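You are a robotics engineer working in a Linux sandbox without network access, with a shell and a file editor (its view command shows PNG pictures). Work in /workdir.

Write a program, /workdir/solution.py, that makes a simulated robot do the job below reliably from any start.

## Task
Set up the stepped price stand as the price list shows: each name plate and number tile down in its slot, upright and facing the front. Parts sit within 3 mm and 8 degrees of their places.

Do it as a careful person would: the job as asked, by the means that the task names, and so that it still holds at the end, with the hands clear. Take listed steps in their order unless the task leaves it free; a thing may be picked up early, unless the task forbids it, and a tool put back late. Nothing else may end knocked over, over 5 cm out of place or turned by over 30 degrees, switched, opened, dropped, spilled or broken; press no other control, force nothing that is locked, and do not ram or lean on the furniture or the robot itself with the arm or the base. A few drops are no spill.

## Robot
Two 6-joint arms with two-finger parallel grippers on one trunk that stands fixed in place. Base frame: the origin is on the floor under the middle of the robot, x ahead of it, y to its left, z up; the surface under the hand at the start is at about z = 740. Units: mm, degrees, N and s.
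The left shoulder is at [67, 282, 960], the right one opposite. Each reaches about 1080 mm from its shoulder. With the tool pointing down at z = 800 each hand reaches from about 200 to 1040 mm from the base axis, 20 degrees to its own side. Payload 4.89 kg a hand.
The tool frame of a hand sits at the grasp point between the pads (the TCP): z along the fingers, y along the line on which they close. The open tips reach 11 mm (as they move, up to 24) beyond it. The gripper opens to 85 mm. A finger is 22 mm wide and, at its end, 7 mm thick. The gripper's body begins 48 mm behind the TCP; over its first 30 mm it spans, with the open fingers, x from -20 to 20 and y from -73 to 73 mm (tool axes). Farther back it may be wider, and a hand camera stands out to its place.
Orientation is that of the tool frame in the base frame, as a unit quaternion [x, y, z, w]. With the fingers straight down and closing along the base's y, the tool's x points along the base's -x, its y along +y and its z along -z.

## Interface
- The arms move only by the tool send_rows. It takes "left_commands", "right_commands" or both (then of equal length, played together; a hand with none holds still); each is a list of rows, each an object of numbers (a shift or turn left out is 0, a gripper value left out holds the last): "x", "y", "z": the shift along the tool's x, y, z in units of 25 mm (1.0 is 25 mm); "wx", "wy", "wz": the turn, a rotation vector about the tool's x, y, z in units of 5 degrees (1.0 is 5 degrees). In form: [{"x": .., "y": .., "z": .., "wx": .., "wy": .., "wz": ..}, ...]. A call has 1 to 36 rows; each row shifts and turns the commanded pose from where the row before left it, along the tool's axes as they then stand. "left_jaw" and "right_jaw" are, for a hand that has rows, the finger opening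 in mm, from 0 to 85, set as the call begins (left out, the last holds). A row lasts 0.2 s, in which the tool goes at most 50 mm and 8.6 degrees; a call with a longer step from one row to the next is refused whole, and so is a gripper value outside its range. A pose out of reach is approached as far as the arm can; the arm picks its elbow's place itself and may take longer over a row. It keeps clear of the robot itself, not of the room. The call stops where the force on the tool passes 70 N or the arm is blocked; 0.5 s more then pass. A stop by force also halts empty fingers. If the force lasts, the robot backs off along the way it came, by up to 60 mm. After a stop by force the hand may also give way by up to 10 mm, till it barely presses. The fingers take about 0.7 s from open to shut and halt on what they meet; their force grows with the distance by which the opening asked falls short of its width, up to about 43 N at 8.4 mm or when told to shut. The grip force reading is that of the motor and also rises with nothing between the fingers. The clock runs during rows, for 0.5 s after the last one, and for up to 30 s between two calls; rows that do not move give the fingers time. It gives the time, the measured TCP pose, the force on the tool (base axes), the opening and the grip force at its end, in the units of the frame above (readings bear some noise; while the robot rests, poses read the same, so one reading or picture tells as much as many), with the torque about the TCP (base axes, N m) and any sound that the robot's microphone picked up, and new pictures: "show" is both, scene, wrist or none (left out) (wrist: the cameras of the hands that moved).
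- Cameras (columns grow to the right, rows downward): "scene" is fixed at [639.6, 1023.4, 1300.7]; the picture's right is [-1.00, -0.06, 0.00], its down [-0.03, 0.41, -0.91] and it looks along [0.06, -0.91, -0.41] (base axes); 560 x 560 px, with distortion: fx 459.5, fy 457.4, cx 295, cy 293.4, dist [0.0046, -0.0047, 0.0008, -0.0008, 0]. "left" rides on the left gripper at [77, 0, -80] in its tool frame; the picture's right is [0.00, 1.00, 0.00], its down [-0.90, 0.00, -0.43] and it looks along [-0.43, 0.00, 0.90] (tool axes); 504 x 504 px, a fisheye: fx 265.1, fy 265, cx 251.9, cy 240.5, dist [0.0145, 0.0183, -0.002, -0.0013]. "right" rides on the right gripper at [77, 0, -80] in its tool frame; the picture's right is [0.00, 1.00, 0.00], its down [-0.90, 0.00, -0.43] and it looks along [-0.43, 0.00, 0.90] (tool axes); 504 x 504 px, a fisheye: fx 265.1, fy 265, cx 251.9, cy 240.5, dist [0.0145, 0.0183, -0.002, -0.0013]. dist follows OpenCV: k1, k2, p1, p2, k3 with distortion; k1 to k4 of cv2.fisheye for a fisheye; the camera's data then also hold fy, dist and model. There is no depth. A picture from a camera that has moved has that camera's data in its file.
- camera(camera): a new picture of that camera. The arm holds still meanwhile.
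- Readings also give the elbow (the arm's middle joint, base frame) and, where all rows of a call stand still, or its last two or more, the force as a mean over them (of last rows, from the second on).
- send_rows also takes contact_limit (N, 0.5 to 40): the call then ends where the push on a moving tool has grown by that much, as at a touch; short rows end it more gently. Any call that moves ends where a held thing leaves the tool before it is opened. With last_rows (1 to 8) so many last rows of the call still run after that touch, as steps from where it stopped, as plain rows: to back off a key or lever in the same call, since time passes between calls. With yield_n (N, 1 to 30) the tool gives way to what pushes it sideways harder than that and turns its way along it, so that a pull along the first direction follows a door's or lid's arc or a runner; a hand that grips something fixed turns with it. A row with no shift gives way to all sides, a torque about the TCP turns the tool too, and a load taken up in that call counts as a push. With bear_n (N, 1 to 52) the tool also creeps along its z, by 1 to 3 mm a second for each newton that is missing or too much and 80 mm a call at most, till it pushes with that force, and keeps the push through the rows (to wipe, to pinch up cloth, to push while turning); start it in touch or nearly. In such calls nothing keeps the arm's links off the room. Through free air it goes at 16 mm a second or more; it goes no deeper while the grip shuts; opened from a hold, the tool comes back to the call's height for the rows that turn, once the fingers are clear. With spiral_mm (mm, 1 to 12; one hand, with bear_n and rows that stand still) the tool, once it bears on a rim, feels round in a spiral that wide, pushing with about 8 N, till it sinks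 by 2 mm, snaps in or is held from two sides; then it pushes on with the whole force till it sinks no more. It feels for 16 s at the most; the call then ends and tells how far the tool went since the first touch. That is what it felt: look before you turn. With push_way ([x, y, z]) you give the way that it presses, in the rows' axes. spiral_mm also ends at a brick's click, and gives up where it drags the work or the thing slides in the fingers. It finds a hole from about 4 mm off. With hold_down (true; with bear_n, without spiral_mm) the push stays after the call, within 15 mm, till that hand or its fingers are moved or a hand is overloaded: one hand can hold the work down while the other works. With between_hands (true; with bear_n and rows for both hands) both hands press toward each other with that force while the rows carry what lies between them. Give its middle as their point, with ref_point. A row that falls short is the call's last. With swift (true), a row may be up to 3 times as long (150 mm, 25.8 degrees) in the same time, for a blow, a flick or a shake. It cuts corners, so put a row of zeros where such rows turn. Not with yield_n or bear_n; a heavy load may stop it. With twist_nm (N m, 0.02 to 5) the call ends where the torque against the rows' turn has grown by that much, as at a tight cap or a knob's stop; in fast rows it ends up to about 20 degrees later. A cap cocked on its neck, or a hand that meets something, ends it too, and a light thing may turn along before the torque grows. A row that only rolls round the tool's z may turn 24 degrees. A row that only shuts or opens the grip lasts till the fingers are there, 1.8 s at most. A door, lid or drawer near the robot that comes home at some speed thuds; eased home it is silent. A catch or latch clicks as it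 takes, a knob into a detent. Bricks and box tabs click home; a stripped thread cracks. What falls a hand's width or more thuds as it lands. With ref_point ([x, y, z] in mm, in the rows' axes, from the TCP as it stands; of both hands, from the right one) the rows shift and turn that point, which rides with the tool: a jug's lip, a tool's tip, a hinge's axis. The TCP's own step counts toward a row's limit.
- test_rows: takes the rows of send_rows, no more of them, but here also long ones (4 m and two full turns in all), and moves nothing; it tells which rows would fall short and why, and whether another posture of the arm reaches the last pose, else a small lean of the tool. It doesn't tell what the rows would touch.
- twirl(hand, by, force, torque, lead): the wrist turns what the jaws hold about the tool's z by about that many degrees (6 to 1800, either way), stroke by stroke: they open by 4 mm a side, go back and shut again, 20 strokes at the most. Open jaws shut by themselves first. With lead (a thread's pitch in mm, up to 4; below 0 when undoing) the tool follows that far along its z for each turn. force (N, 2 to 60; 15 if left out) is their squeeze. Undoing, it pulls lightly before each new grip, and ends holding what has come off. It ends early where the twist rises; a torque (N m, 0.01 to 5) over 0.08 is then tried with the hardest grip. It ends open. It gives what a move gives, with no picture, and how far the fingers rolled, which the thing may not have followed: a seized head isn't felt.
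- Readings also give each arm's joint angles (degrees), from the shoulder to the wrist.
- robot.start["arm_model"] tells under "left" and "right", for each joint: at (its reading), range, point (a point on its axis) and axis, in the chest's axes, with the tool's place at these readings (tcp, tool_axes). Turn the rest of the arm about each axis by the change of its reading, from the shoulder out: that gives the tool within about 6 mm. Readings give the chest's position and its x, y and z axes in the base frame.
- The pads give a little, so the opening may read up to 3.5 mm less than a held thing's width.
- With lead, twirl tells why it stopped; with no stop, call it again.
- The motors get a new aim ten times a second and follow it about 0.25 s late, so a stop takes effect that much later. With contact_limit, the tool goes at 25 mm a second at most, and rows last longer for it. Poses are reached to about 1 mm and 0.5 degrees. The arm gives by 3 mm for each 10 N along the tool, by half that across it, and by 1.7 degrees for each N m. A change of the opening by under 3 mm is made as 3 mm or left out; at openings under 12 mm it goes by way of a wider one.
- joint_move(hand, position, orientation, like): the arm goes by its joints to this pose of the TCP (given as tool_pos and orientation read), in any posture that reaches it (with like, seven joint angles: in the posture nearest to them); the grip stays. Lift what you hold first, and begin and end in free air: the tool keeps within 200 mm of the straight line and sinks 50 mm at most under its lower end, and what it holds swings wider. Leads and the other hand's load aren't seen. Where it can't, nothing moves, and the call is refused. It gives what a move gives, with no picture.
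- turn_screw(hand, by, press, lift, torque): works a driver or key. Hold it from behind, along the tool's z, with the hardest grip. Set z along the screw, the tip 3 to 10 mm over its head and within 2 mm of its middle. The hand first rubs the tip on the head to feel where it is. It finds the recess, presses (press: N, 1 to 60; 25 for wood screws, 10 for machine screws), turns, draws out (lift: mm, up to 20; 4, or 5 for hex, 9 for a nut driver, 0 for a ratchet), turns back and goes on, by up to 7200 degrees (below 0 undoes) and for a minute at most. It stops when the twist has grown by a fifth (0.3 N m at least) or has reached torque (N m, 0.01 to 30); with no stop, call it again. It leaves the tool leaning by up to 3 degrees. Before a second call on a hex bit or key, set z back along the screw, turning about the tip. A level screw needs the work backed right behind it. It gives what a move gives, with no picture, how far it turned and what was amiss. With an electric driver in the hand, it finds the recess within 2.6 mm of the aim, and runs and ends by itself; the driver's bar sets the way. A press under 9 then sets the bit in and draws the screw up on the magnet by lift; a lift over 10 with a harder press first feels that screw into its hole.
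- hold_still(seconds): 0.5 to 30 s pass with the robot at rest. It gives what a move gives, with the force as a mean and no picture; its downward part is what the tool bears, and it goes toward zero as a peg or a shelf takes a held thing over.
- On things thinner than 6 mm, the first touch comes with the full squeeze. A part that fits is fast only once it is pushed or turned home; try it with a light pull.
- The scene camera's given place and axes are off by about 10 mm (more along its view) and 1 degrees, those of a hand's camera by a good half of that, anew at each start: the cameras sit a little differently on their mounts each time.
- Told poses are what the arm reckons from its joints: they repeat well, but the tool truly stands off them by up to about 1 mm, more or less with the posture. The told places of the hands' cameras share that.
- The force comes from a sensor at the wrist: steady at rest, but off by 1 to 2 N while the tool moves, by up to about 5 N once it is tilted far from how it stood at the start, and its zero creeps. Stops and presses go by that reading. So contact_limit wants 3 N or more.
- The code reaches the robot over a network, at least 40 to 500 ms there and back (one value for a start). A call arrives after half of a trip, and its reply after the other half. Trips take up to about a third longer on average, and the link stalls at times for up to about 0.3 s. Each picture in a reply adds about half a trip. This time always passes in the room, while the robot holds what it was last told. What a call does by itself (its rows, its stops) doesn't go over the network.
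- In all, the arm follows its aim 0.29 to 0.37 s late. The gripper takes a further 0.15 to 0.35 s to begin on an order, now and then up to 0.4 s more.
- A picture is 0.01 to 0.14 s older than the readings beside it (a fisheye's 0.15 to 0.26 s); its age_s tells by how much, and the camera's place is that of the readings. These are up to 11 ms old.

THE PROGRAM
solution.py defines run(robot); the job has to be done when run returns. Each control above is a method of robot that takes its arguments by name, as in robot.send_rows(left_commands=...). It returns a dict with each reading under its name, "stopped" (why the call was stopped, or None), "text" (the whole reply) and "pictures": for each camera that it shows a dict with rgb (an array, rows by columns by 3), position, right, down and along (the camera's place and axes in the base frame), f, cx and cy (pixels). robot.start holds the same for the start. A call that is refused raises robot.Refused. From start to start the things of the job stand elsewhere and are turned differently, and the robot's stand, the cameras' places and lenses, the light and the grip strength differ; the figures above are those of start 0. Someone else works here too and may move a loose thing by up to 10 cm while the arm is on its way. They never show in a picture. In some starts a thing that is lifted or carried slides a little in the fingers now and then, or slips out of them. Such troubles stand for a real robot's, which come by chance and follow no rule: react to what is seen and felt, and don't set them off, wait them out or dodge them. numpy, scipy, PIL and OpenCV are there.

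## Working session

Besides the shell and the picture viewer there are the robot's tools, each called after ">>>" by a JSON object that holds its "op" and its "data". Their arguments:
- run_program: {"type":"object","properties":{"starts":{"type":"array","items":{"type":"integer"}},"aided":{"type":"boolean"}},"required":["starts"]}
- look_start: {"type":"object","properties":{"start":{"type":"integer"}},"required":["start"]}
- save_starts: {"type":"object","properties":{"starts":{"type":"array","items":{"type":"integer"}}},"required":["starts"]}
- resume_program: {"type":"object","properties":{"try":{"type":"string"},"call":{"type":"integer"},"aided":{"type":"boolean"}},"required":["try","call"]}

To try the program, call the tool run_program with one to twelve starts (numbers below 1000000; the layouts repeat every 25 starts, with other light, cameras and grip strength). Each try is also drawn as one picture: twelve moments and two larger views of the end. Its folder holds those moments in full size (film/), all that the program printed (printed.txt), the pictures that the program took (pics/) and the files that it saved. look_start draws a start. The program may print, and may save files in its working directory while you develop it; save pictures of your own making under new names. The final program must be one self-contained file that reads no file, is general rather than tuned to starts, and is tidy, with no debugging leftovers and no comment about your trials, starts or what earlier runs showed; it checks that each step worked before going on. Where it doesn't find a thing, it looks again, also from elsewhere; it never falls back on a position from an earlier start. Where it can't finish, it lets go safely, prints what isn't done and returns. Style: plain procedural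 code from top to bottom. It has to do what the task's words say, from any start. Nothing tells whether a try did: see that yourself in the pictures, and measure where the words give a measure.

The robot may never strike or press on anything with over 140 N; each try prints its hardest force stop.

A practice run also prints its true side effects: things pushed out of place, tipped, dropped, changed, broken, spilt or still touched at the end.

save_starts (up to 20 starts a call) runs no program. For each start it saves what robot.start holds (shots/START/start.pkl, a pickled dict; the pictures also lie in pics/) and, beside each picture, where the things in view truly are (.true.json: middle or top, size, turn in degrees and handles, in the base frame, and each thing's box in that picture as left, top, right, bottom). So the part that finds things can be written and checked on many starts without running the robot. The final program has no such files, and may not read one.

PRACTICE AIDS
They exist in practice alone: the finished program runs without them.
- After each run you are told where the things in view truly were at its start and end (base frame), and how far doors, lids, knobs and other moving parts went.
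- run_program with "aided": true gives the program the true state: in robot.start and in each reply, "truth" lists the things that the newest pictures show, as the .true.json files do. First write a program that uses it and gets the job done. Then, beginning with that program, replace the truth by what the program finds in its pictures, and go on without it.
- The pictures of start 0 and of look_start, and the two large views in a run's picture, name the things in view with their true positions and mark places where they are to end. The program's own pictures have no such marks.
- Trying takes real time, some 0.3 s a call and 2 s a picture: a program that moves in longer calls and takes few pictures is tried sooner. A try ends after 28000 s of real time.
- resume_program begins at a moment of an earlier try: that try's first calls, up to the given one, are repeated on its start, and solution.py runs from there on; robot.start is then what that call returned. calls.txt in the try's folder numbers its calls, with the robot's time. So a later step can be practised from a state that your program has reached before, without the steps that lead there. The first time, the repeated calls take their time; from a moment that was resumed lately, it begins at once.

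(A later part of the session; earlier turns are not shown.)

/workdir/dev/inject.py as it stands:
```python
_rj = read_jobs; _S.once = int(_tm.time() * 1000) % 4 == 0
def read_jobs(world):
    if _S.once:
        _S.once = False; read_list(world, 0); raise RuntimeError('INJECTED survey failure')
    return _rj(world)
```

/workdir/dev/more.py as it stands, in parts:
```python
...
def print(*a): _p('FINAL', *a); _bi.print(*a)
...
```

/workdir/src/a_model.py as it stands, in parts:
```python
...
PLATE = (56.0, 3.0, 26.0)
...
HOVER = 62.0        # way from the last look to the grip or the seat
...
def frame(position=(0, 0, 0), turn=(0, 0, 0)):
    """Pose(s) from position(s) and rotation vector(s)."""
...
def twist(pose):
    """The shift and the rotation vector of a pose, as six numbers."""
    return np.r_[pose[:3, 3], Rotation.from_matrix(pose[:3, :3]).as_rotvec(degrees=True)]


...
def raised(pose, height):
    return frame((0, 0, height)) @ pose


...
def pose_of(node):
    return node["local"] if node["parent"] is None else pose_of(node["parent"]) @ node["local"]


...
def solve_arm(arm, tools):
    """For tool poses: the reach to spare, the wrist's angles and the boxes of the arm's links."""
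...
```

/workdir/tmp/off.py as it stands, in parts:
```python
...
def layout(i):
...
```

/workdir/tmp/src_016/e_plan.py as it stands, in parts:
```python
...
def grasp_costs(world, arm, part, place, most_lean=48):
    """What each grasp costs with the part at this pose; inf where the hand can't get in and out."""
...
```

>>> {"op": "run_program", "data": {"starts": [127,126,129,130,131,132,133,134,135,136,137,138]}}

```text
start 127: the program ran to its end; ended at 1684 s after 564 calls; force stops 0; side effects: none; picture: runs/019_start127/film.png
truly, at the start (base frame, mm): stepped price stand middle [804.0, -41.0, 809.0], turned -134.0 degrees; kilo name plate middle [893.0, 289.0, 772.0], turned -138.0 degrees; number six tile middle [692.0, -220.0, 772.0], turned -136.0 degrees; number four tile middle [553.0, -229.0, 772.0], turned -136.0 degrees; number nine tile middle [578.0, -331.0, 772.0], turned -136.0 degrees; number zero tile middle [567.0, -91.0, 772.0], turned -136.0 degrees; takeaway name plate middle [1113.0, 245.0, 772.0], turned -138.0 degrees; number one tile middle [453.0, -201.0, 772.0], turned -136.0 degrees; number nine tile middle [540.0, -367.0, 772.0], turned -136.0 degrees; number five tile middle [515.0, -266.0, 772.0], turned -136.0 degrees; number zero tile middle [529.0, -127.0, 772.0], turned -136.0 degrees; burger name plate middle [953.0, 222.0, 772.0], turned -138.0 degrees; number one tile middle [414.0, -238.0, 772.0], turned -136.0 degrees; number three tile middle [591.0, -192.0, 772.0], turned -136.0 degrees; number eight tile middle [616.0, -294.0, 772.0], turned -136.0 degrees; number zero tile middle [491.0, -164.0, 772.0], turned -136.0 degrees
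truly, at the end (base frame, mm): stepped price stand middle [804.0, -41.0, 809.0], turned -134.0 degrees; kilo name plate middle [905.0, -21.0, 874.0], turned -134.0 degrees; number six tile middle [842.0, -86.0, 874.0], turned -135.0 degrees; number four tile middle [817.0, -112.0, 874.0], turned -134.0 degrees; number nine tile middle [784.0, -145.0, 874.0], turned -134.0 degrees; number zero tile middle [759.0, -171.0, 874.0], turned -134.0 degrees; takeaway name plate middle [873.0, 10.0, 842.0], turned -134.0 degrees; number one tile middle [778.0, -23.0, 810.0], turned -134.0 degrees; number nine tile middle [785.0, -80.0, 842.0], turned -134.0 degrees; number five tile middle [662.0, -77.0, 778.0], turned -134.0 degrees; number zero tile middle [725.0, -140.0, 842.0], turned -134.0 degrees; burger name plate middle [841.0, 42.0, 810.0], turned -135.0 degrees; number one tile middle [810.0, -54.0, 842.0], turned -134.0 degrees; number three tile middle [753.0, -48.0, 810.0], turned -134.0 degrees; number eight tile middle [719.0, -83.0, 810.0], turned -134.0 degrees; number zero tile middle [694.0, -108.0, 810.0], turned -135.0 degrees
A tile slid in the fingers.
A tile slipped out of the right hand.
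A tile slipped out of the left hand.
A tile slipped out of the left hand.
The stand shows the price list.

start 126: the program ran to its end; ended at 886 s after 373 calls; force stops 0; side effects: none; picture: runs/019_start126/film.png
truly, at the start (base frame, mm): stepped price stand middle [572.0, 506.0, 809.0], turned -82.0 degrees; kilo name plate middle [402.0, 758.0, 772.0], turned -87.0 degrees; number six tile middle [590.0, 293.0, 772.0], turned -87.0 degrees; number four tile middle [505.0, 183.0, 772.0], turned -87.0 degrees; number nine tile middle [598.0, 134.0, 772.0], turned -87.0 degrees; number zero tile middle [411.0, 285.0, 772.0], turned -87.0 degrees; takeaway name plate middle [574.0, 903.0, 772.0], turned -87.0 degrees; number one tile middle [418.0, 126.0, 772.0], turned -87.0 degrees; number nine tile middle [600.0, 81.0, 772.0], turned -87.0 degrees; number five tile middle [508.0, 130.0, 772.0], turned -87.0 degrees; number zero tile middle [413.0, 232.0, 772.0], turned -87.0 degrees; burger name plate middle [492.0, 764.0, 772.0], turned -87.0 degrees; number one tile middle [420.0, 73.0, 772.0], turned -87.0 degrees; number three tile middle [503.0, 236.0, 772.0], turned -87.0 degrees; number eight tile middle [595.0, 187.0, 772.0], turned -87.0 degrees; number zero tile middle [415.0, 179.0, 772.0], turned -87.0 degrees
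truly, at the end (base frame, mm): stepped price stand middle [572.0, 506.0, 809.0], turned -82.0 degrees; kilo name plate middle [618.0, 598.0, 874.0], turned -82.0 degrees; number six tile middle [630.0, 509.0, 874.0], turned -82.0 degrees; number four tile middle [634.0, 473.0, 874.0], turned -82.0 degrees; number nine tile middle [590.0, 467.0, 842.0], turned -82.0 degrees; number zero tile middle [647.0, 391.0, 874.0], turned -82.0 degrees; takeaway name plate middle [573.0, 592.0, 842.0], turned -82.0 degrees; number one tile middle [541.0, 496.0, 810.0], turned -82.0 degrees; number nine tile middle [642.0, 425.0, 874.0], turned -82.0 degrees; number five tile middle [597.0, 420.0, 842.0], turned -82.0 degrees; number zero tile middle [557.0, 378.0, 810.0], turned -82.0 degrees; burger name plate middle [529.0, 585.0, 810.0], turned -82.0 degrees; number one tile middle [585.0, 502.0, 842.0], turned -82.0 degrees; number three tile middle [546.0, 460.0, 810.0], turned -82.0 degrees; number eight tile middle [552.0, 413.0, 810.0], turned -82.0 degrees; number zero tile middle [602.0, 384.0, 842.0], turned -82.0 degrees
A tile slid in the fingers.
A tile slid in the fingers.
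The stand shows the price list.

start 129: the program ran to its end; ended at 1066 s after 359 calls; force stops 0; side effects: none; picture: runs/019_start129/film.png
truly, at the start (base frame, mm): stepped price stand middle [491.0, 567.0, 809.0], turned 9.0 degrees; kilo name plate middle [326.0, 821.0, 772.0], turned -94.0 degrees; number six tile middle [536.0, 344.0, 772.0], turned -83.0 degrees; number four tile middle [461.0, 227.0, 772.0], turned -83.0 degrees; number nine tile middle [557.0, 186.0, 772.0], turned -83.0 degrees; number zero tile middle [358.0, 321.0, 772.0], turned -83.0 degrees; takeaway name plate middle [514.0, 943.0, 772.0], turned -94.0 degrees; number one tile middle [378.0, 163.0, 772.0], turned -83.0 degrees; number nine tile middle [564.0, 134.0, 772.0], turned -83.0 degrees; number five tile middle [467.0, 175.0, 772.0], turned -83.0 degrees; number zero tile middle [364.0, 268.0, 772.0], turned -83.0 degrees; burger name plate middle [415.0, 815.0, 772.0], turned -94.0 degrees; number one tile middle [385.0, 110.0, 772.0], turned -83.0 degrees; number three tile middle [454.0, 280.0, 772.0], turned -83.0 degrees; number eight tile middle [550.0, 239.0, 772.0], turned -83.0 degrees; number zero tile middle [371.0, 215.0, 772.0], turned -83.0 degrees
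truly, at the end (base frame, mm): stepped price stand middle [491.0, 567.0, 809.0], turned 9.0 degrees; kilo name plate middle [397.0, 610.0, 874.0], turned 9.0 degrees; number six tile middle [486.0, 624.0, 874.0], turned 10.0 degrees; number four tile middle [522.0, 631.0, 874.0], turned 9.0 degrees; number nine tile middle [530.0, 586.0, 842.0], turned 9.0 degrees; number zero tile middle [604.0, 643.0, 874.0], turned 9.0 degrees; takeaway name plate middle [405.0, 566.0, 842.0], turned 9.0 degrees; number one tile middle [494.0, 581.0, 842.0], turned 9.0 degrees; number nine tile middle [570.0, 638.0, 874.0], turned 9.0 degrees; number five tile middle [576.0, 593.0, 842.0], turned 9.0 degrees; number zero tile middle [619.0, 554.0, 810.0], turned 9.0 degrees; burger name plate middle [412.0, 522.0, 810.0], turned 9.0 degrees; number one tile middle [500.0, 536.0, 810.0], turned 9.0 degrees; number three tile middle [536.0, 541.0, 810.0], turned 9.0 degrees; number eight tile middle [583.0, 549.0, 810.0], turned 9.0 degrees; number zero tile middle [613.0, 599.0, 842.0], turned 9.0 degrees
A plate slid in the fingers.
The stand shows the price list.

start 130: the program ran to its end; ended at 1009 s after 388 calls; force stops 0; side effects: none; picture: runs/019_start130/film.png
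truly, at the start (base frame, mm): stepped price stand middle [834.0, 97.0, 809.0], turned -138.0 degrees; kilo name plate middle [888.0, 407.0, 772.0], turned -134.0 degrees; number six tile middle [710.0, -98.0, 772.0], turned -136.0 degrees; number four tile middle [571.0, -106.0, 772.0], turned -136.0 degrees; number nine tile middle [595.0, -208.0, 772.0], turned -136.0 degrees; number zero tile middle [586.0, 32.0, 772.0], turned -136.0 degrees; takeaway name plate middle [1110.0, 380.0, 772.0], turned -134.0 degrees; number one tile middle [471.0, -78.0, 772.0], turned -136.0 degrees; number nine tile middle [557.0, -244.0, 772.0], turned -136.0 degrees; number five tile middle [533.0, -143.0, 772.0], turned -136.0 degrees; number zero tile middle [547.0, -4.0, 772.0], turned -136.0 degrees; burger name plate middle [953.0, 345.0, 772.0], turned -134.0 degrees; number one tile middle [432.0, -114.0, 772.0], turned -136.0 degrees; number three tile middle [609.0, -70.0, 772.0], turned -136.0 degrees; number eight tile middle [633.0, -171.0, 772.0], turned -136.0 degrees; number zero tile middle [509.0, -41.0, 772.0], turned -136.0 degrees
truly, at the end (base frame, mm): stepped price stand middle [834.0, 97.0, 809.0], turned -138.0 degrees; kilo name plate middle [935.0, 111.0, 874.0], turned -138.0 degrees; number six tile middle [870.0, 51.0, 874.0], turned -138.0 degrees; number four tile middle [843.0, 26.0, 874.0], turned -138.0 degrees; number nine tile middle [808.0, -6.0, 874.0], turned -137.0 degrees; number zero tile middle [751.0, 3.0, 842.0], turned -138.0 degrees; takeaway name plate middle [906.0, 145.0, 842.0], turned -138.0 degrees; number one tile middle [809.0, 116.0, 810.0], turned -138.0 degrees; number nine tile middle [812.0, 59.0, 842.0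], turned -138.0 degrees; number five tile middle [778.0, 27.0, 842.0], turned -138.0 degrees; number zero tile middle [781.0, -31.0, 874.0], turned -137.0 degrees; burger name plate middle [875.0, 177.0, 810.0], turned -138.0 degrees; number one tile middle [839.0, 84.0, 842.0], turned -138.0 degrees; number three tile middle [782.0, 92.0, 810.0], turned -138.0 degrees; number eight tile middle [747.0, 60.0, 810.0], turned -138.0 degrees; number zero tile middle [720.0, 35.0, 810.0], turned -138.0 degrees
The stand shows the price list.

start 131: the program ran to its end; ended at 1216 s after 420 calls; force stops 0; side effects: none; picture: runs/019_start131/film.png
truly, at the start (base frame, mm): stepped price stand middle [453.0, 567.0, 809.0], turned -90.0 degrees; kilo name plate middle [349.0, 806.0, 772.0], turned -90.0 degrees; number six tile middle [547.0, 322.0, 772.0], turned -92.0 degrees; number four tile middle [454.0, 220.0, 772.0], turned -92.0 degrees; number nine tile middle [542.0, 164.0, 772.0], turned -92.0 degrees; number zero tile middle [367.0, 329.0, 772.0], turned -92.0 degrees; takeaway name plate middle [529.0, 940.0, 772.0], turned -90.0 degrees; number one tile middle [362.0, 170.0, 772.0], turned -92.0 degrees; number nine tile middle [540.0, 111.0, 772.0], turned -92.0 degrees; number five tile middle [452.0, 167.0, 772.0], turned -92.0 degrees; number zero tile middle [366.0, 276.0, 772.0], turned -92.0 degrees; burger name plate middle [439.0, 806.0, 772.0], turned -90.0 degrees; number one tile middle [360.0, 117.0, 772.0], turned -92.0 degrees; number three tile middle [456.0, 273.0, 772.0], turned -92.0 degrees; number eight tile middle [544.0, 217.0, 772.0], turned -92.0 degrees; number zero tile middle [364.0, 223.0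, 772.0], turned -92.0 degrees
truly, at the end (base frame, mm): stepped price stand middle [453.0, 567.0, 809.0], turned -90.0 degrees; kilo name plate middle [511.0, 651.0, 874.0], turned -89.0 degrees; number six tile middle [511.0, 562.0, 874.0], turned -90.0 degrees; number four tile middle [511.0, 526.0, 874.0], turned -90.0 degrees; number nine tile middle [512.0, 477.0, 874.0], turned -90.0 degrees; number zero tile middle [422.0, 441.0, 810.0], turned -90.0 degrees; takeaway name plate middle [465.0, 651.0, 842.0], turned -90.0 degrees; number one tile middle [421.0, 561.0, 810.0], turned -90.0 degrees; number nine tile middle [466.0, 526.0, 842.0], turned -90.0 degrees; number five tile middle [467.0, 477.0, 842.0], turned -90.0 degrees; number zero tile middle [511.0, 442.0, 874.0], turned -90.0 degrees; burger name plate middle [421.0, 651.0, 810.0], turned -90.0 degrees; number one tile middle [466.0, 562.0, 842.0], turned -90.0 degrees; number three tile middle [422.0, 525.0, 810.0], turned -90.0 degrees; number eight tile middle [422.0, 478.0, 810.0], turned -90.0 degrees; number zero tile middle [467.0, 441.0, 842.0], turned -90.0 degrees
A plate slipped out of the left hand.
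A tile slipped out of the left hand.
A tile slid in the fingers.
The stand shows the price list.

start 132: the program ran to its end; ended at 1472 s after 460 calls; force stops 0; side effects: none; picture: runs/019_start132/film.png
truly, at the start (base frame, mm): stepped price stand middle [811.0, 12.0, 809.0], turned -30.0 degrees; kilo name plate middle [851.0, 275.0, 772.0], turned -130.0 degrees; number six tile middle [655.0, -184.0, 772.0], turned -137.0 degrees; number four tile middle [516.0, -190.0, 772.0], turned -137.0 degrees; number nine tile middle [538.0, -292.0, 772.0], turned -137.0 degrees; number zero tile middle [532.0, -52.0, 772.0], turned -137.0 degrees; takeaway name plate middle [1075.0, 262.0, 772.0], turned -130.0 degrees; number one tile middle [416.0, -160.0, 772.0], turned -137.0 degrees; number nine tile middle [499.0, -328.0, 772.0], turned -137.0 degrees; number five tile middle [477.0, -226.0, 772.0], turned -137.0 degrees; number zero tile middle [493.0, -88.0, 772.0], turned -137.0 degrees; burger name plate middle [920.0, 217.0, 772.0], turned -130.0 degrees; number one tile middle [377.0, -196.0, 772.0], turned -137.0 degrees; number three tile middle [555.0, -154.0, 772.0], turned -137.0 degrees; number eight tile middle [577.0, -256.0, 772.0], turned -137.0 degrees; number zero tile middle [455.0, -124.0, 772.0], turned -137.0 degrees
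truly, at the end (base frame, mm): stepped price stand middle [811.0, 12.0, 809.0], turned -30.0 degrees; kilo name plate middle [766.0, 105.0, 874.0], turned -30.0 degrees; number six tile middle [844.0, 60.0, 874.0], turned -30.0 degrees; number four tile middle [876.0, 42.0, 874.0], turned -30.0 degrees; number nine tile middle [917.0, 18.0, 874.0], turned -30.0 degrees; number zero tile middle [948.0, 0.0, 874.0], turned -30.0 degrees; takeaway name plate middle [744.0, 66.0, 842.0], turned -30.0 degrees; number one tile middle [821.0, 21.0, 842.0], turned -30.0 degrees; number nine tile middle [853.0, 3.0, 842.0], turned -30.0 degrees; number five tile middle [881.0, -117.0, 778.0], turned -30.0 degrees; number zero tile middle [926.0, -39.0, 842.0], turned -30.0 degrees; burger name plate middle [721.0, 27.0, 810.0], turned -30.0 degrees; number one tile middle [799.0, -18.0, 810.0], turned -30.0 degrees; number three tile middle [830.0, -36.0, 810.0], turned -30.0 degrees; number eight tile middle [871.0, -60.0, 810.0], turned -30.0 degrees; number zero tile middle [903.0, -77.0, 810.0], turned -30.0 degrees
Trouble: INJECTED survey failure
The stand shows the price list.

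start 133: the program ran to its end; ended at 1053 s after 395 calls; force stops 0; side effects: none; picture: runs/019_start133/film.png
truly, at the start (base frame, mm): stepped price stand middle [777.0, -7.0, 809.0], turned -138.0 degrees; kilo name plate middle [869.0, 296.0, 772.0], turned -135.0 degrees; number six tile middle [648.0, -179.0, 772.0], turned -133.0 degrees; number four tile middle [510.0, -196.0, 772.0], turned -133.0 degrees; number nine tile middle [540.0, -296.0, 772.0], turned -133.0 degrees; number zero tile middle [516.0, -57.0, 772.0], turned -133.0 degrees; takeaway name plate middle [1091.0, 264.0, 772.0], turned -135.0 degrees; number one tile middle [408.0, -174.0, 772.0], turned -133.0 degrees; number nine tile middle [504.0, -335.0, 772.0], turned -133.0 degrees; number five tile middle [474.0, -235.0, 772.0], turned -133.0 degrees; number zero tile middle [480.0, -96.0, 772.0], turned -133.0 degrees; burger name plate middle [932.0, 233.0, 772.0], turned -135.0 degrees; number one tile middle [372.0, -212.0, 772.0], turned -133.0 degrees; number three tile middle [546.0, -157.0, 772.0], turned -133.0 degrees; number eight tile middle [576.0, -257.0, 772.0], turned -133.0 degrees; number zero tile middle [444.0, -135.0, 772.0], turned -133.0 degrees
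truly, at the end (base frame, mm): stepped price stand middle [777.0, -7.0, 809.0], turned -138.0 degrees; kilo name plate middle [878.0, 6.0, 874.0], turned -138.0 degrees; number six tile middle [812.0, -54.0, 874.0], turned -138.0 degrees; number four tile middle [784.0, -77.0, 874.0], turned -138.0 degrees; number nine tile middle [749.0, -109.0, 874.0], turned -138.0 degrees; number zero tile middle [692.0, -100.0, 842.0], turned -138.0 degrees; takeaway name plate middle [849.0, 40.0, 842.0], turned -138.0 degrees; number one tile middle [752.0, 13.0, 810.0], turned -138.0 degrees; number nine tile middle [755.0, -44.0, 842.0], turned -138.0 degrees; number five tile middle [719.0, -76.0, 842.0], turned -138.0 degrees; number zero tile middle [723.0, -133.0, 874.0], turned -138.0 degrees; burger name plate middle [819.0, 73.0, 810.0], turned -138.0 degrees; number one tile middle [782.0, -20.0, 842.0], turned -138.0 degrees; number three tile middle [725.0, -11.0, 810.0], turned -138.0 degrees; number eight tile middle [690.0, -42.0, 810.0], turned -138.0 degrees; number zero tile middle [662.0, -66.0, 810.0], turned -138.0 degrees
The stand shows the price list.

start 134: the program ran to its end; ended at 1124 s after 390 calls; force stops 0; side effects: none; picture: runs/019_start134/film.png
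truly, at the start (base frame, mm): stepped price stand middle [868.0, 53.0, 809.0], turned 143.0 degrees; kilo name plate middle [884.0, 369.0, 772.0], turned -138.0 degrees; number six tile middle [665.0, -130.0, 772.0], turned -137.0 degrees; number four tile middle [526.0, -136.0, 772.0], turned -137.0 degrees; number nine tile middle [548.0, -238.0, 772.0], turned -137.0 degrees; number zero tile middle [542.0, 2.0, 772.0], turned -137.0 degrees; takeaway name plate middle [1104.0, 324.0, 772.0], turned -138.0 degrees; number one tile middle [426.0, -106.0, 772.0], turned -137.0 degrees; number nine tile middle [509.0, -274.0, 772.0], turned -137.0 degrees; number five tile middle [487.0, -172.0, 772.0], turned -137.0 degrees; number zero tile middle [504.0, -34.0, 772.0], turned -137.0 degrees; burger name plate middle [944.0, 302.0, 772.0], turned -138.0 degrees; number one tile middle [387.0, -142.0, 772.0], turned -137.0 degrees; number three tile middle [565.0, -100.0, 772.0], turned -137.0 degrees; number eight tile middle [587.0, -202.0, 772.0], turned -137.0 degrees; number zero tile middle [465.0, -70.0, 772.0], turned -137.0 degrees
truly, at the end (base frame, mm): stepped price stand middle [868.0, 53.0, 809.0], turned 143.0 degrees; kilo name plate middle [901.0, -44.0, 874.0], turned 143.0 degrees; number six tile middle [829.0, 10.0, 874.0], turned 143.0 degrees; number four tile middle [800.0, 31.0, 874.0], turned 143.0 degrees; number nine tile middle [762.0, 60.0, 874.0], turned 143.0 degrees; number zero tile middle [787.0, 154.0, 810.0], turned 143.0 degrees; takeaway name plate middle [928.0, -8.0, 842.0], turned 143.0 degrees; number one tile middle [856.0, 46.0, 842.0], turned 143.0 degrees; number nine tile middle [827.0, 68.0, 842.0], turned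 143.0 degrees; number five tile middle [790.0, 96.0, 842.0], turned 143.0 degrees; number zero tile middle [760.0, 117.0, 842.0], turned 143.0 degrees; burger name plate middle [955.0, 28.0, 810.0], turned 143.0 degrees; number one tile middle [884.0, 81.0, 810.0], turned 144.0 degrees; number three tile middle [854.0, 104.0, 810.0], turned 143.0 degrees; number eight tile middle [816.0, 132.0, 810.0], turned 143.0 degrees; number zero tile middle [733.0, 82.0, 874.0], turned 143.0 degrees
A tile slid in the fingers.
A tile slid in the fingers.
The stand shows the price list.

start 135: the program ran to its end; ended at 1000 s after 396 calls; force stops 0; side effects: none; picture: runs/019_start135/film.png
truly, at the start (base frame, mm): stepped price stand middle [774.0, 5.0, 809.0], turned -139.0 degrees; kilo name plate middle [891.0, 274.0, 772.0], turned -131.0 degrees; number six tile middle [695.0, -223.0, 772.0], turned -136.0 degrees; number four tile middle [557.0, -232.0, 772.0], turned -136.0 degrees; number nine tile middle [581.0, -333.0, 772.0], turned -136.0 degrees; number zero tile middle [571.0, -93.0, 772.0], turned -136.0 degrees; takeaway name plate middle [1115.0, 259.0, 772.0], turned -131.0 degrees; number one tile middle [456.0, -203.0, 772.0], turned -136.0 degrees; number nine tile middle [543.0, -370.0, 772.0], turned -136.0 degrees; number five tile middle [519.0, -268.0, 772.0], turned -136.0 degrees; number zero tile middle [532.0, -130.0, 772.0], turned -136.0 degrees; burger name plate middle [960.0, 216.0, 772.0], turned -131.0 degrees; number one tile middle [418.0, -240.0, 772.0], turned -136.0 degrees; number three tile middle [595.0, -195.0, 772.0], turned -136.0 degrees; number eight tile middle [619.0, -296.0, 772.0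], turned -136.0 degrees; number zero tile middle [494.0, -167.0, 772.0], turned -136.0 degrees
truly, at the end (base frame, mm): stepped price stand middle [774.0, 5.0, 809.0], turned -139.0 degrees; kilo name plate middle [875.0, 16.0, 874.0], turned -139.0 degrees; number six tile middle [808.0, -42.0, 874.0], turned -139.0 degrees; number four tile middle [780.0, -66.0, 874.0], turned -139.0 degrees; number nine tile middle [744.0, -98.0, 874.0], turned -140.0 degrees; number zero tile middle [717.0, -121.0, 874.0], turned -139.0 degrees; takeaway name plate middle [846.0, 51.0, 842.0], turned -139.0 degrees; number one tile middle [748.0, 26.0, 810.0], turned -139.0 degrees; number nine tile middle [751.0, -32.0, 842.0], turned -139.0 degrees; number five tile middle [628.0, -19.0, 778.0], turned -139.0 degrees; number zero tile middle [658.0, -53.0, 810.0], turned -139.0 degrees; burger name plate middle [817.0, 84.0, 810.0], turned -139.0 degrees; number one tile middle [778.0, -9.0, 842.0], turned -139.0 degrees; number three tile middle [721.0, 2.0, 810.0], turned -139.0 degrees; number eight tile middle [685.0, -29.0, 810.0], turned -139.0 degrees; number zero tile middle [687.0, -87.0, 842.0], turned -139.0 degrees
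The stand shows the price list.

start 136: the program ran to its end; ended at 1196 s after 417 calls; force stops 0; side effects: none; picture: runs/019_start136/film.png
truly, at the start (base frame, mm): stepped price stand middle [838.0, 95.0, 809.0], turned -135.0 degrees; kilo name plate middle [910.0, 403.0, 772.0], turned -141.0 degrees; number six tile middle [706.0, -77.0, 772.0], turned -130.0 degrees; number four tile middle [569.0, -100.0, 772.0], turned -130.0 degrees; number nine tile middle [604.0, -198.0, 772.0], turned -130.0 degrees; number zero tile middle [568.0, 39.0, 772.0], turned -130.0 degrees; takeaway name plate middle [1127.0, 346.0, 772.0], turned -141.0 degrees; number one tile middle [466.0, -83.0, 772.0], turned -130.0 degrees; number nine tile middle [570.0, -239.0, 772.0], turned -130.0 degrees; number five tile middle [535.0, -141.0, 772.0], turned -130.0 degrees; number zero tile middle [534.0, -1.0, 772.0], turned -130.0 degrees; burger name plate middle [966.0, 333.0, 772.0], turned -141.0 degrees; number one tile middle [432.0, -123.0, 772.0], turned -130.0 degrees; number three tile middle [603.0, -59.0, 772.0], turned -130.0 degrees; number eight tile middle [638.0, -158.0, 772.0], turned -130.0 degrees; number zero tile middle [500.0, -42.0, 772.0], turned -130.0 degrees
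truly, at the end (base frame, mm): stepped price stand middle [896.0, 59.0, 809.0], turned -140.0 degrees; kilo name plate middle [908.0, 406.0, 772.0], turned -141.0 degrees; number six tile middle [930.0, 11.0, 874.0], turned -140.0 degrees; number nine tile middle [873.0, 22.0, 842.0], turned -140.0 degrees; number zero tile middle [839.0, -67.0, 874.0], turned -139.0 degrees; takeaway name plate middle [970.0, 104.0, 842.0], turned -140.0 degrees; number one tile middle [871.0, 80.0, 810.0], turned -140.0 degrees; number five tile middle [837.0, -9.0, 842.0], turned -140.0 degrees; number zero tile middle [780.0, 2.0, 810.0], turned -140.0 degrees; burger name plate middle [939.0, 138.0, 810.0], turned -140.0 degrees; number one tile middle [900.0, 46.0, 842.0], turned -140.0 degrees; number three tile middle [844.0, 56.0, 810.0], turned -139.0 degrees; number eight tile middle [808.0, 26.0, 810.0], turned -140.0 degrees; number zero tile middle [809.0, -32.0, 842.0], turned -140.0 degrees; croquette name plate middle [910.0, 173.0, 778.0], turned -140.0 degrees; number seven tile middle [815.0, 90.0, 778.0], turned -140.0 degrees
A tile slid in the fingers.
Not done: the plate for slot 16 of the stand, from its front left

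start 137: the program ran to its end; ended at 1282 s after 486 calls; force stops 0; side effects: none; picture: runs/019_start137/film.png
truly, at the start (base frame, mm): stepped price stand middle [775.0, 63.0, 809.0], turned -139.0 degrees; kilo name plate middle [898.0, 340.0, 772.0], turned -131.0 degrees; number six tile middle [690.0, -144.0, 772.0], turned -135.0 degrees; number four tile middle [552.0, -156.0, 772.0], turned -135.0 degrees; number nine tile middle [578.0, -257.0, 772.0], turned -135.0 degrees; number zero tile middle [563.0, -17.0, 772.0], turned -135.0 degrees; takeaway name plate middle [1122.0, 324.0, 772.0], turned -131.0 degrees; number one tile middle [450.0, -129.0, 772.0], turned -135.0 degrees; number nine tile middle [540.0, -294.0, 772.0], turned -135.0 degrees; number five tile middle [514.0, -193.0, 772.0], turned -135.0 degrees; number zero tile middle [525.0, -54.0, 772.0], turned -135.0 degrees; burger name plate middle [967.0, 281.0, 772.0], turned -131.0 degrees; number one tile middle [413.0, -167.0, 772.0], turned -135.0 degrees; number three tile middle [589.0, -118.0, 772.0], turned -135.0 degrees; number eight tile middle [615.0, -219.0, 772.0], turned -135.0 degrees; number zero tile middle [488.0, -92.0, 772.0], turned -135.0 degrees
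truly, at the end (base frame, mm): stepped price stand middle [826.0, 53.0, 809.0], turned -140.0 degrees; kilo name plate middle [929.0, 64.0, 874.0], turned -140.0 degrees; number six tile middle [859.0, 6.0, 874.0], turned -140.0 degrees; number four tile middle [831.0, -17.0, 874.0], turned -140.0 degrees; number nine tile middle [802.0, 16.0, 842.0], turned -140.0 degrees; number zero tile middle [738.0, -37.0, 842.0], turned -140.0 degrees; takeaway name plate middle [899.0, 97.0, 842.0], turned -140.0 degrees; number one tile middle [801.0, 75.0, 810.0], turned -140.0 degrees; number nine tile middle [795.0, -48.0, 874.0], turned -140.0 degrees; number five tile middle [680.0, 32.0, 778.0], turned -140.0 degrees; number zero tile middle [767.0, -71.0, 874.0], turned -140.0 degrees; burger name plate middle [870.0, 132.0, 810.0], turned -140.0 degrees; number one tile middle [830.0, 40.0, 842.0], turned -140.0 degrees; number three tile middle [773.0, 52.0, 810.0], turned -140.0 degrees; number eight tile middle [737.0, 20.0, 810.0], turned -140.0 degrees; number zero tile middle [709.0, -2.0, 810.0], turned -140.0 degrees
Trouble: INJECTED survey failure
A plate slipped out of the left hand.
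A plate slid in the fingers.
A tile slid in the fingers.
A tile slipped out of the left hand.
The stand shows the price list.

start 138: the program ran to its end; ended at 1179 s after 447 calls; force stops 0; side effects: none; picture: runs/019_start138/film.png
truly, at the start (base frame, mm): stepped price stand middle [823.0, 108.0, 809.0], turned -129.0 degrees; kilo name plate middle [911.0, 417.0, 772.0], turned -141.0 degrees; number six tile middle [699.0, -85.0, 772.0], turned -135.0 degrees; number four tile middle [560.0, -96.0, 772.0], turned -135.0 degrees; number nine tile middle [586.0, -197.0, 772.0], turned -135.0 degrees; number zero tile middle [572.0, 43.0, 772.0], turned -135.0 degrees; takeaway name plate middle [1129.0, 361.0, 772.0], turned -141.0 degrees; number one tile middle [459.0, -69.0, 772.0], turned -135.0 degrees; number nine tile middle [548.0, -234.0, 772.0], turned -135.0 degrees; number five tile middle [522.0, -133.0, 772.0], turned -135.0 degrees; number zero tile middle [534.0, 5.0, 772.0], turned -135.0 degrees; burger name plate middle [968.0, 347.0, 772.0], turned -141.0 degrees; number one tile middle [421.0, -107.0, 772.0], turned -135.0 degrees; number three tile middle [598.0, -58.0, 772.0], turned -135.0 degrees; number eight tile middle [623.0, -160.0, 772.0], turned -135.0 degrees; number zero tile middle [497.0, -32.0, 772.0], turned -135.0 degrees
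truly, at the end (base frame, mm): stepped price stand middle [823.0, 108.0, 809.0], turned -129.0 degrees; kilo name plate middle [921.0, 137.0, 874.0], turned -129.0 degrees; number six tile middle [864.0, 67.0, 874.0], turned -129.0 degrees; number four tile middle [842.0, 39.0, 874.0], turned -129.0 degrees; number nine tile middle [807.0, 67.0, 842.0], turned -129.0 degrees; number zero tile middle [719.0, 30.0, 810.0], turned -129.0 degrees; takeaway name plate middle [887.0, 166.0, 842.0], turned -129.0 degrees; number one tile middle [794.0, 124.0, 810.0], turned -129.0 degrees; number nine tile middle [812.0, 1.0, 874.0], turned -129.0 degrees; number five tile middle [683.0, 59.0, 778.0], turned -129.0 degrees; number zero tile middle [789.0, -26.0, 874.0], turned -129.0 degrees; burger name plate middle [851.0, 193.0, 810.0], turned -129.0 degrees; number one tile middle [830.0, 95.0, 842.0], turned -129.0 degrees; number three tile middle [772.0, 96.0, 810.0], turned -129.0 degrees; number eight tile middle [741.0, 59.0, 810.0], turned -129.0 degrees; number zero tile middle [754.0, 2.0, 842.0], turned -129.0 degrees
Trouble: INJECTED survey failure
A plate slid in the fingers.
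A tile slipped out of the left hand.
The stand shows the price list.
```

```bash
cd /workdir && rm dev/inject.py; python3 tmp/sm.py '019*' | grep -v '^   ' | cut -c1-150; python3 tmp/rec.py '019*' | uniq | cut -c1-230; grep -n "QUILO\|slide_rack\|draw_near\|find_again" runs/019_start136/log.txt | cut -c1-220 | head -40
```

```text
019_start126 ['READ_OK'] [('0.77', '0.11')] conf [0.83, 0.89, 0.93, 0.88] part 0.71 set 21 / 21 spiral 0 again 0 0 lost 0  880 FINAL A tile slid in th
019_start127 ['READ_OK'] [('0.94', '0.11')] conf [0.82, 0.81, 0.63, 0.72] part 0.52 set 21 / 21 spiral 0 again 0 2 lost 4  1674 FINAL A tile slid in t
019_start129 ['READ_OK'] [('0.92', '0.12')] conf [0.81, 0.69, 0.93, 0.8] part 0.86 set 21 / 21 spiral 3 again 0 0 lost 0  1058 FINAL A plate slid in t
019_start130 ['READ_OK'] [('0.84', '0.12')] conf [0.82, 0.8, 0.82, 0.75] part 0.57 set 21 / 21 spiral 1 again 0 2 lost 0  1001 FINAL The stand shows t
019_start131 ['READ_OK'] [('0.87', '0.11')] conf [0.8, 0.96, 0.96, 0.85] part 0.64 set 21 / 21 spiral 2 again 0 0 lost 2  1210 FINAL A plate slipped o
019_start132 ['READ_OK'] [('0.93', '0.11')] conf [0.86, 0.74, 0.67, 0.83] part 0.71 set 21 / 21 spiral 5 again 0 2 lost 0  1461 FINAL Trouble: INJECTE
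019_start133 ['READ_OK'] [('0.91', '0.12')] conf [0.78, 0.6, 0.66, 0.67] part 0.88 set 21 / 21 spiral 1 again 0 3 lost 0  1044 FINAL The stand shows t
019_start134 ['READ_OK'] [('0.93', '0.12')] conf [0.87, 0.92, 0.69, 0.91] part 0.74 set 21 / 21 spiral 3 again 0 2 lost 0  1112 FINAL A tile slid in t
019_start135 ['READ_OK'] [('0.93', '0.10')] conf [0.86, 0.94, 0.79, 0.86] part 1.0 set 21 / 21 spiral 3 again 0 2 lost 0  991 FINAL The stand shows th
019_start136 ['READ_OK'] [('0.93', '0.11')] conf [0.82, 0.79, 0.63, 0.51] part 0.92 set 80 / 84 spiral 0 again 0 3 lost 0  1184 FINAL A tile slid in t
019_start137 ['READ_OK'] [('0.93', '0.11')] conf [0.77, 0.84, 0.59, 0.71] part 0.96 set 21 / 21 spiral 0 again 0 4 lost 2  1274 FINAL Trouble: INJECTE
019_start138 ['READ_OK'] [('0.89', '0.11')] conf [0.76, 0.9, 0.85, 0.79] part 0.62 set 21 / 21 spiral 1 again 0 2 lost 1  1171 FINAL Trouble: INJECTED
== 019_start126
== 019_start127
0#1 
    r6>stand[0, 0, 0] gT0 !327drop pF S337:1.00 z761  tileR S345:0.91 z761  tileR FT[0.00,-0.77,0.00,0.96] 0#1 
    l30>plate rack[0, 0, 0] gT45 !358drop pF S368:1.00 z761  plateR S376:0.92 z761  plateR FT[0.00,0.98,0.00,-0.77] 0#1 
    l52>plate rack[-69, 69, -69] gT0 !384drop pF S398:1.00 z761  plateR S406:0.97 z761  plateR FF[0.00,-1.00,0.00,-1.00] 0#1 
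    l52>tile rack[0, 127, 127] gT15 pT FF[0.00,-1.00,0.00,-1.00] 0#1 
    r30>tile rack[0, 0, 0] gF45 S447:0.88 z762  tileR S455:0.82 z762  tileR FF[0.00,-1.00,0.00,-1.00] 0#1 
    l30>plate rack[0, 0, 180] gT45 pT FT[0.98,-0.70,-0.51,-1.00] 0#1 
    l6>stand[0, 0, 0] gT0 pT set_part=True
0#0 
    r6>stand[0, 0, 0] gT0 pT set_part=True
== 019_start129
== 019_start130
0#1 
    l6>stand[0, 0, 0] gT0 pT set_part=True
== 019_start131
X-SALADA#18 
    l6>stand[0, 0, 0] gT0 !64drop pF S74:1.00 z772 slot plateR S82:1.00 z772 slot plateR FT[-0.79,0.66,-0.99,-0.82] X-SALADA#18 
    l6>stand[0, 0, 0] gT0 pT set_part=True
0#0 
    l6>stand[0, 0, 0] gT15 !247drop pF S257:1.00 z771 slot tileR S266:1.00 z771 slot tileR FT[0.99,-0.69,-0.51,-1.00] 0#0 
    l6>stand[0, 0, 0] gT15 pT set_part=True
0#1 
    l6>stand[0, 0, 0] gT15 pT set_part=True
== 019_start132
== 019_start133
0#1 
    l6>stand[0, 0, 0] gT0 pT set_part=True
== 019_start134
== 019_start135
0#0 
    l6>stand[0, 0, 0] gT0 pT set_part=True
== 019_start136
QUILO#16 
    NOPLAN 
    NOPLAN draw_near=False set_part=False
QUILO#16 
    NOPLAN 
    NOPLAN draw_near=False set_part=False
0#0 set_part=True
QUILO#16 
    NOPLAN 
    NOPLAN draw_near=False set_part=False
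QUILO#16 
    NOPLAN 
    NOPLAN draw_near=False set_part=False
== 019_start137
COXINHA#17 
    l6>stand[0, 0, 0] gT30 !80drop pF S92:1.00 z778  plateR S102:1.00 z778  plateR FT[-1.00,-0.99,-0.99,0.95] COXINHA#17 
    l6>stand[0, 0, 0] gT23 pT set_part=True
5#9 
    l6>stand[0, 0, 0] gT0 !365drop pF S375:1.00 z775  tileR S383:0.97 z775  tileR FT[0.97,-0.89,-0.73,-1.00] 5#9 
    l6>stand[0, 0, 0] gT23 pT set_part=True
0#1 
    l6>stand[0, 0, 0] gT0 pT set_part=True
== 019_start138
0#1 
    l6>stand[0, 0, 0] gT0 !405drop pF S415:1.00 z772 slot tileR S423:1.00 z772 slot tileR FT[-0.70,0.95,-1.00,-0.52] 0#1 
    l6>stand[0, 0, 0] gT0 pT set_part=True
94:    > find_again  stand 
104:    < find_again = 81.47  t=166 cpu=0.6
132:  > draw_near  MARMITEX#19 rest(stand [-84.  13. 102.   0.   0.   0.]) 
134:    > slide_rack  plate rack [ 980.7  421.6  740.    -0.    -0.  -141.4] 
137:        < part_in_place  [view88] QUILO#16  = True 1.00 [-0.1 -0.   0.   0. ]  t=247 cpu=0.0
138:      < grip  left QUILO#16 grasp(6.0 [-49.   0.  18. 180.   0.   0.])  = True jaw 6.0 lean 0 t=252 cpu=0.2
139:      > find_again  plate rack 
149:      < find_again = 4.16  t=264 cpu=0.4
150:    < slide_rack = True price list [ 747.5 -228.6  740.2 -146. ] | tile rack [ 568.3 -100.   739.1 -130.1] | plate rack [ 981.1  417.7  740.  -142.5] | stand [ 895.    58.8  739.9 -139.9] t=264 cpu=2.4
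151:  < draw_near = True  t=264 cpu=3.4
166:> set_part  QUILO#16 rest(stand [-84.  58. 134.   0.   0.   0.]) 
167:  < plan_move  QUILO#16 rest(stand [-84.  58. 134.   0.   0.   0.]) []  = None  t=304 cpu=15.7
168:  > draw_near  QUILO#16 rest(stand [-84.  58. 134.   0.   0.   0.]) 
169:    < plan_move  QUILO#16 rest(stand [-84.  58. 134.   0.   0.   0.]) []  = None  t=304 cpu=16.9
170:    < plan_move  QUILO#16 rest(stand [-84.  58. 134.   0.   0.   0.]) []  = None  t=304 cpu=19.8
171:    < plan_move  QUILO#16 rest(stand [-84.  58. 134.   0.   0.   0.]) []  = None  t=304 cpu=19.2
172:  < draw_near = False  t=304 cpu=59.4
178:> slide_rack  plate rack [1018.2  374.7  740.    -0.    -0.  -141.4] 
180:    < part_in_place  [view117] QUILO#16  = True 1.00 [ 0.5 -0.1  0.  -0.1]  t=340 cpu=0.0
181:  < grip  left QUILO#16 grasp(6.0 [-49.   0.  18. 180.   0.   0.])  = True jaw 6.0 lean 0 t=345 cpu=0.1
182:  > find_again  plate rack 
192:  < find_again = 3.07  t=358 cpu=0.5
193:< slide_rack = True price list [ 747.5 -228.6  740.2 -146. ] | tile rack [ 568.3 -100.   739.1 -130.1] | plate rack [1015.5  378.4  740.  -140.5] | stand [ 895.3   58.8  739.7 -139.8] t=358 cpu=2.1
475:> set_part  QUILO#16 rest(stand [-84.  58. 134.   0.   0.   0.]) 
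476:  < plan_move  QUILO#16 rest(stand [-84.  58. 134.   0.   0.   0.]) []  = None  t=1022 cpu=60.5
477:  > draw_near  QUILO#16 rest(stand [-84.  58. 134.   0.   0.   0.]) 
478:    < plan_move  QUILO#16 rest(stand [-84.  58. 134.   0.   0.   0.]) []  = None  t=1022 cpu=60.4
479:    < plan_move  QUILO#16 rest(stand [-84.  58. 134.   0.   0.   0.]) []  = None  t=1022 cpu=66.5
480:    < plan_move  QUILO#16 rest(stand [-84.  58. 134.   0.   0.   0.]) []  = None  t=1022 cpu=67.4
481:  < draw_near = False  t=1022 cpu=196.8
577:> set_part  QUILO#16 rest(stand [-84.  58. 134.   0.   0.   0.]) 
578:  < plan_move  QUILO#16 rest(stand [-84.  58. 134.   0.   0.   0.]) []  = None  t=1070 cpu=66.1
579:  > draw_near  QUILO#16 rest(stand [-84.  58. 134.   0.   0.   0.]) 
580:    < plan_move  QUILO#16 rest(stand [-84.  58. 134.   0.   0.   0.]) []  = None  t=1070 cpu=61.2
581:    < plan_move  QUILO#16 rest(stand [-84.  58. 134.   0.   0.   0.]) []  = None  t=1070 cpu=63.7
582:    < plan_move  QUILO#16 rest(stand [-84.  58. 134.   0.   0.   0.]) []  = None  t=1070 cpu=61.9
583:  < draw_near = False  t=1070 cpu=189.4
679:> set_part  QUILO#16 rest(stand [-84.  58. 134.   0.   0.   0.]) 
680:  < plan_move  QUILO#16 rest(stand [-84.  58. 134.   0.   0.   0.]) []  = None  t=1128 cpu=60.8
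681:  > draw_near  QUILO#16 rest(stand [-84.  58. 134.   0.   0.   0.]) 
```

```bash
cd /workdir && cat > tmp/t36.py <<'E'
exec(open('tmp/off.py').read())
w,jobs=layout(11);w['stand']['local']=frame((895,59,740),(0,0,-139.9));w['list']['local']=frame((747.5,-228.6,740),(0,0,-146))
part,slot=jobs[3];G=w['grasps'][PLATE];print(part['label'])
for arm in w['arms']:
    c=grasp_costs(w,arm,part,pose_of(slot));c0=grasp_costs(w,arm,part,pose_of(part))
    T=pose_of(slot)@G['pose'];ln=np.degrees(np.arccos(np.clip(-T[:,2,2],-1,1)))
    s0=solve_arm(arm,T)[0];s1=solve_arm(arm,raised(T,HOVER))[0];s2=solve_arm(arm,raised(T,35))[0]
    print(arm['name'],np.isfinite(c).sum(),np.isfinite(c0).sum(),np.isfinite(c+c0).sum())
    for i in np.argsort(-np.where(ln<65,s1,-999))[:10]: print('  ',twist(G['pose'][i]).round(),G['width'][i],G['area'][i],'lean %.0f spare %.0f %.0f %.0f cost %.0f %.0f'%(ln[i],s0[i],s2[i],s1[i],c[i],c0[i]))
E
python3 tmp/t36.py
```

```text
QUILO
left 0 494 0
   [  70.    0.   -7.   -0. -120.   -0.] 6.0 172.0 lean 60 spare 13 14 13 cost inf inf
   [  70.    0.   -7. -156.   -0.   90.] 6.0 172.0 lean 60 spare 13 14 13 cost inf inf
   [  70.    0.   -0. -156.   -0.   90.] 6.0 176.0 lean 60 spare 13 14 13 cost inf inf
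   [  70.    0.   -0.   -0. -120.   -0.] 6.0 176.0 lean 60 spare 13 14 13 cost inf inf
   [  70.    0.    6.   -0. -120.   -0.] 6.0 176.0 lean 60 spare 14 13 12 cost inf inf
   [  70.    0.    6. -156.   -0.   90.] 6.0 176.0 lean 60 spare 14 13 12 cost inf inf
   [  70.    0.   12.   -0. -120.   -0.] 6.0 176.0 lean 60 spare 14 13 12 cost inf inf
   [  70.    0.   12. -156.   -0.   90.] 6.0 176.0 lean 60 spare 14 13 12 cost inf inf
   [  70.    0.   19.   -0. -120.   -0.] 6.0 176.0 lean 60 spare 14 13 11 cost inf inf
   [  70.    0.   19. -156.   -0.   90.] 6.0 176.0 lean 60 spare 14 13 11 cost inf inf
right 62 0 0
   [  56.    0.   -0. -156.   -0.   90.] 6.0 532.0 lean 60 spare 79 79 79 cost inf inf
   [  56.    0.   19. -156.   -0.   90.] 6.0 512.0 lean 60 spare 79 79 79 cost inf inf
   [  56.    0.   25. -156.   -0.   90.] 6.0 420.0 lean 60 spare 79 79 79 cost inf inf
   [  56.    0.   31. -156.   -0.   90.] 6.0 264.0 lean 60 spare 79 79 79 cost inf inf
   [  56.    0.   -7. -156.   -0.   90.] 6.0 524.0 lean 60 spare 79 79 79 cost inf inf
   [  56.    0.    6. -156.   -0.   90.] 6.0 532.0 lean 60 spare 79 79 79 cost inf inf
   [  56.    0.   12. -156.   -0.   90.] 6.0 532.0 lean 60 spare 79 79 79 cost inf inf
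   [  63.    0.   25. -156.   -0.   90.] 6.0 304.0 lean 60 spare 78 78 78 cost inf inf
   [  63.    0.    6. -156.   -0.   90.] 6.0 352.0 lean 60 spare 78 78 78 cost inf inf
   [  63.    0.   19. -156.   -0.   90.] 6.0 352.0 lean 60 spare 78 78 78 cost inf inf
```

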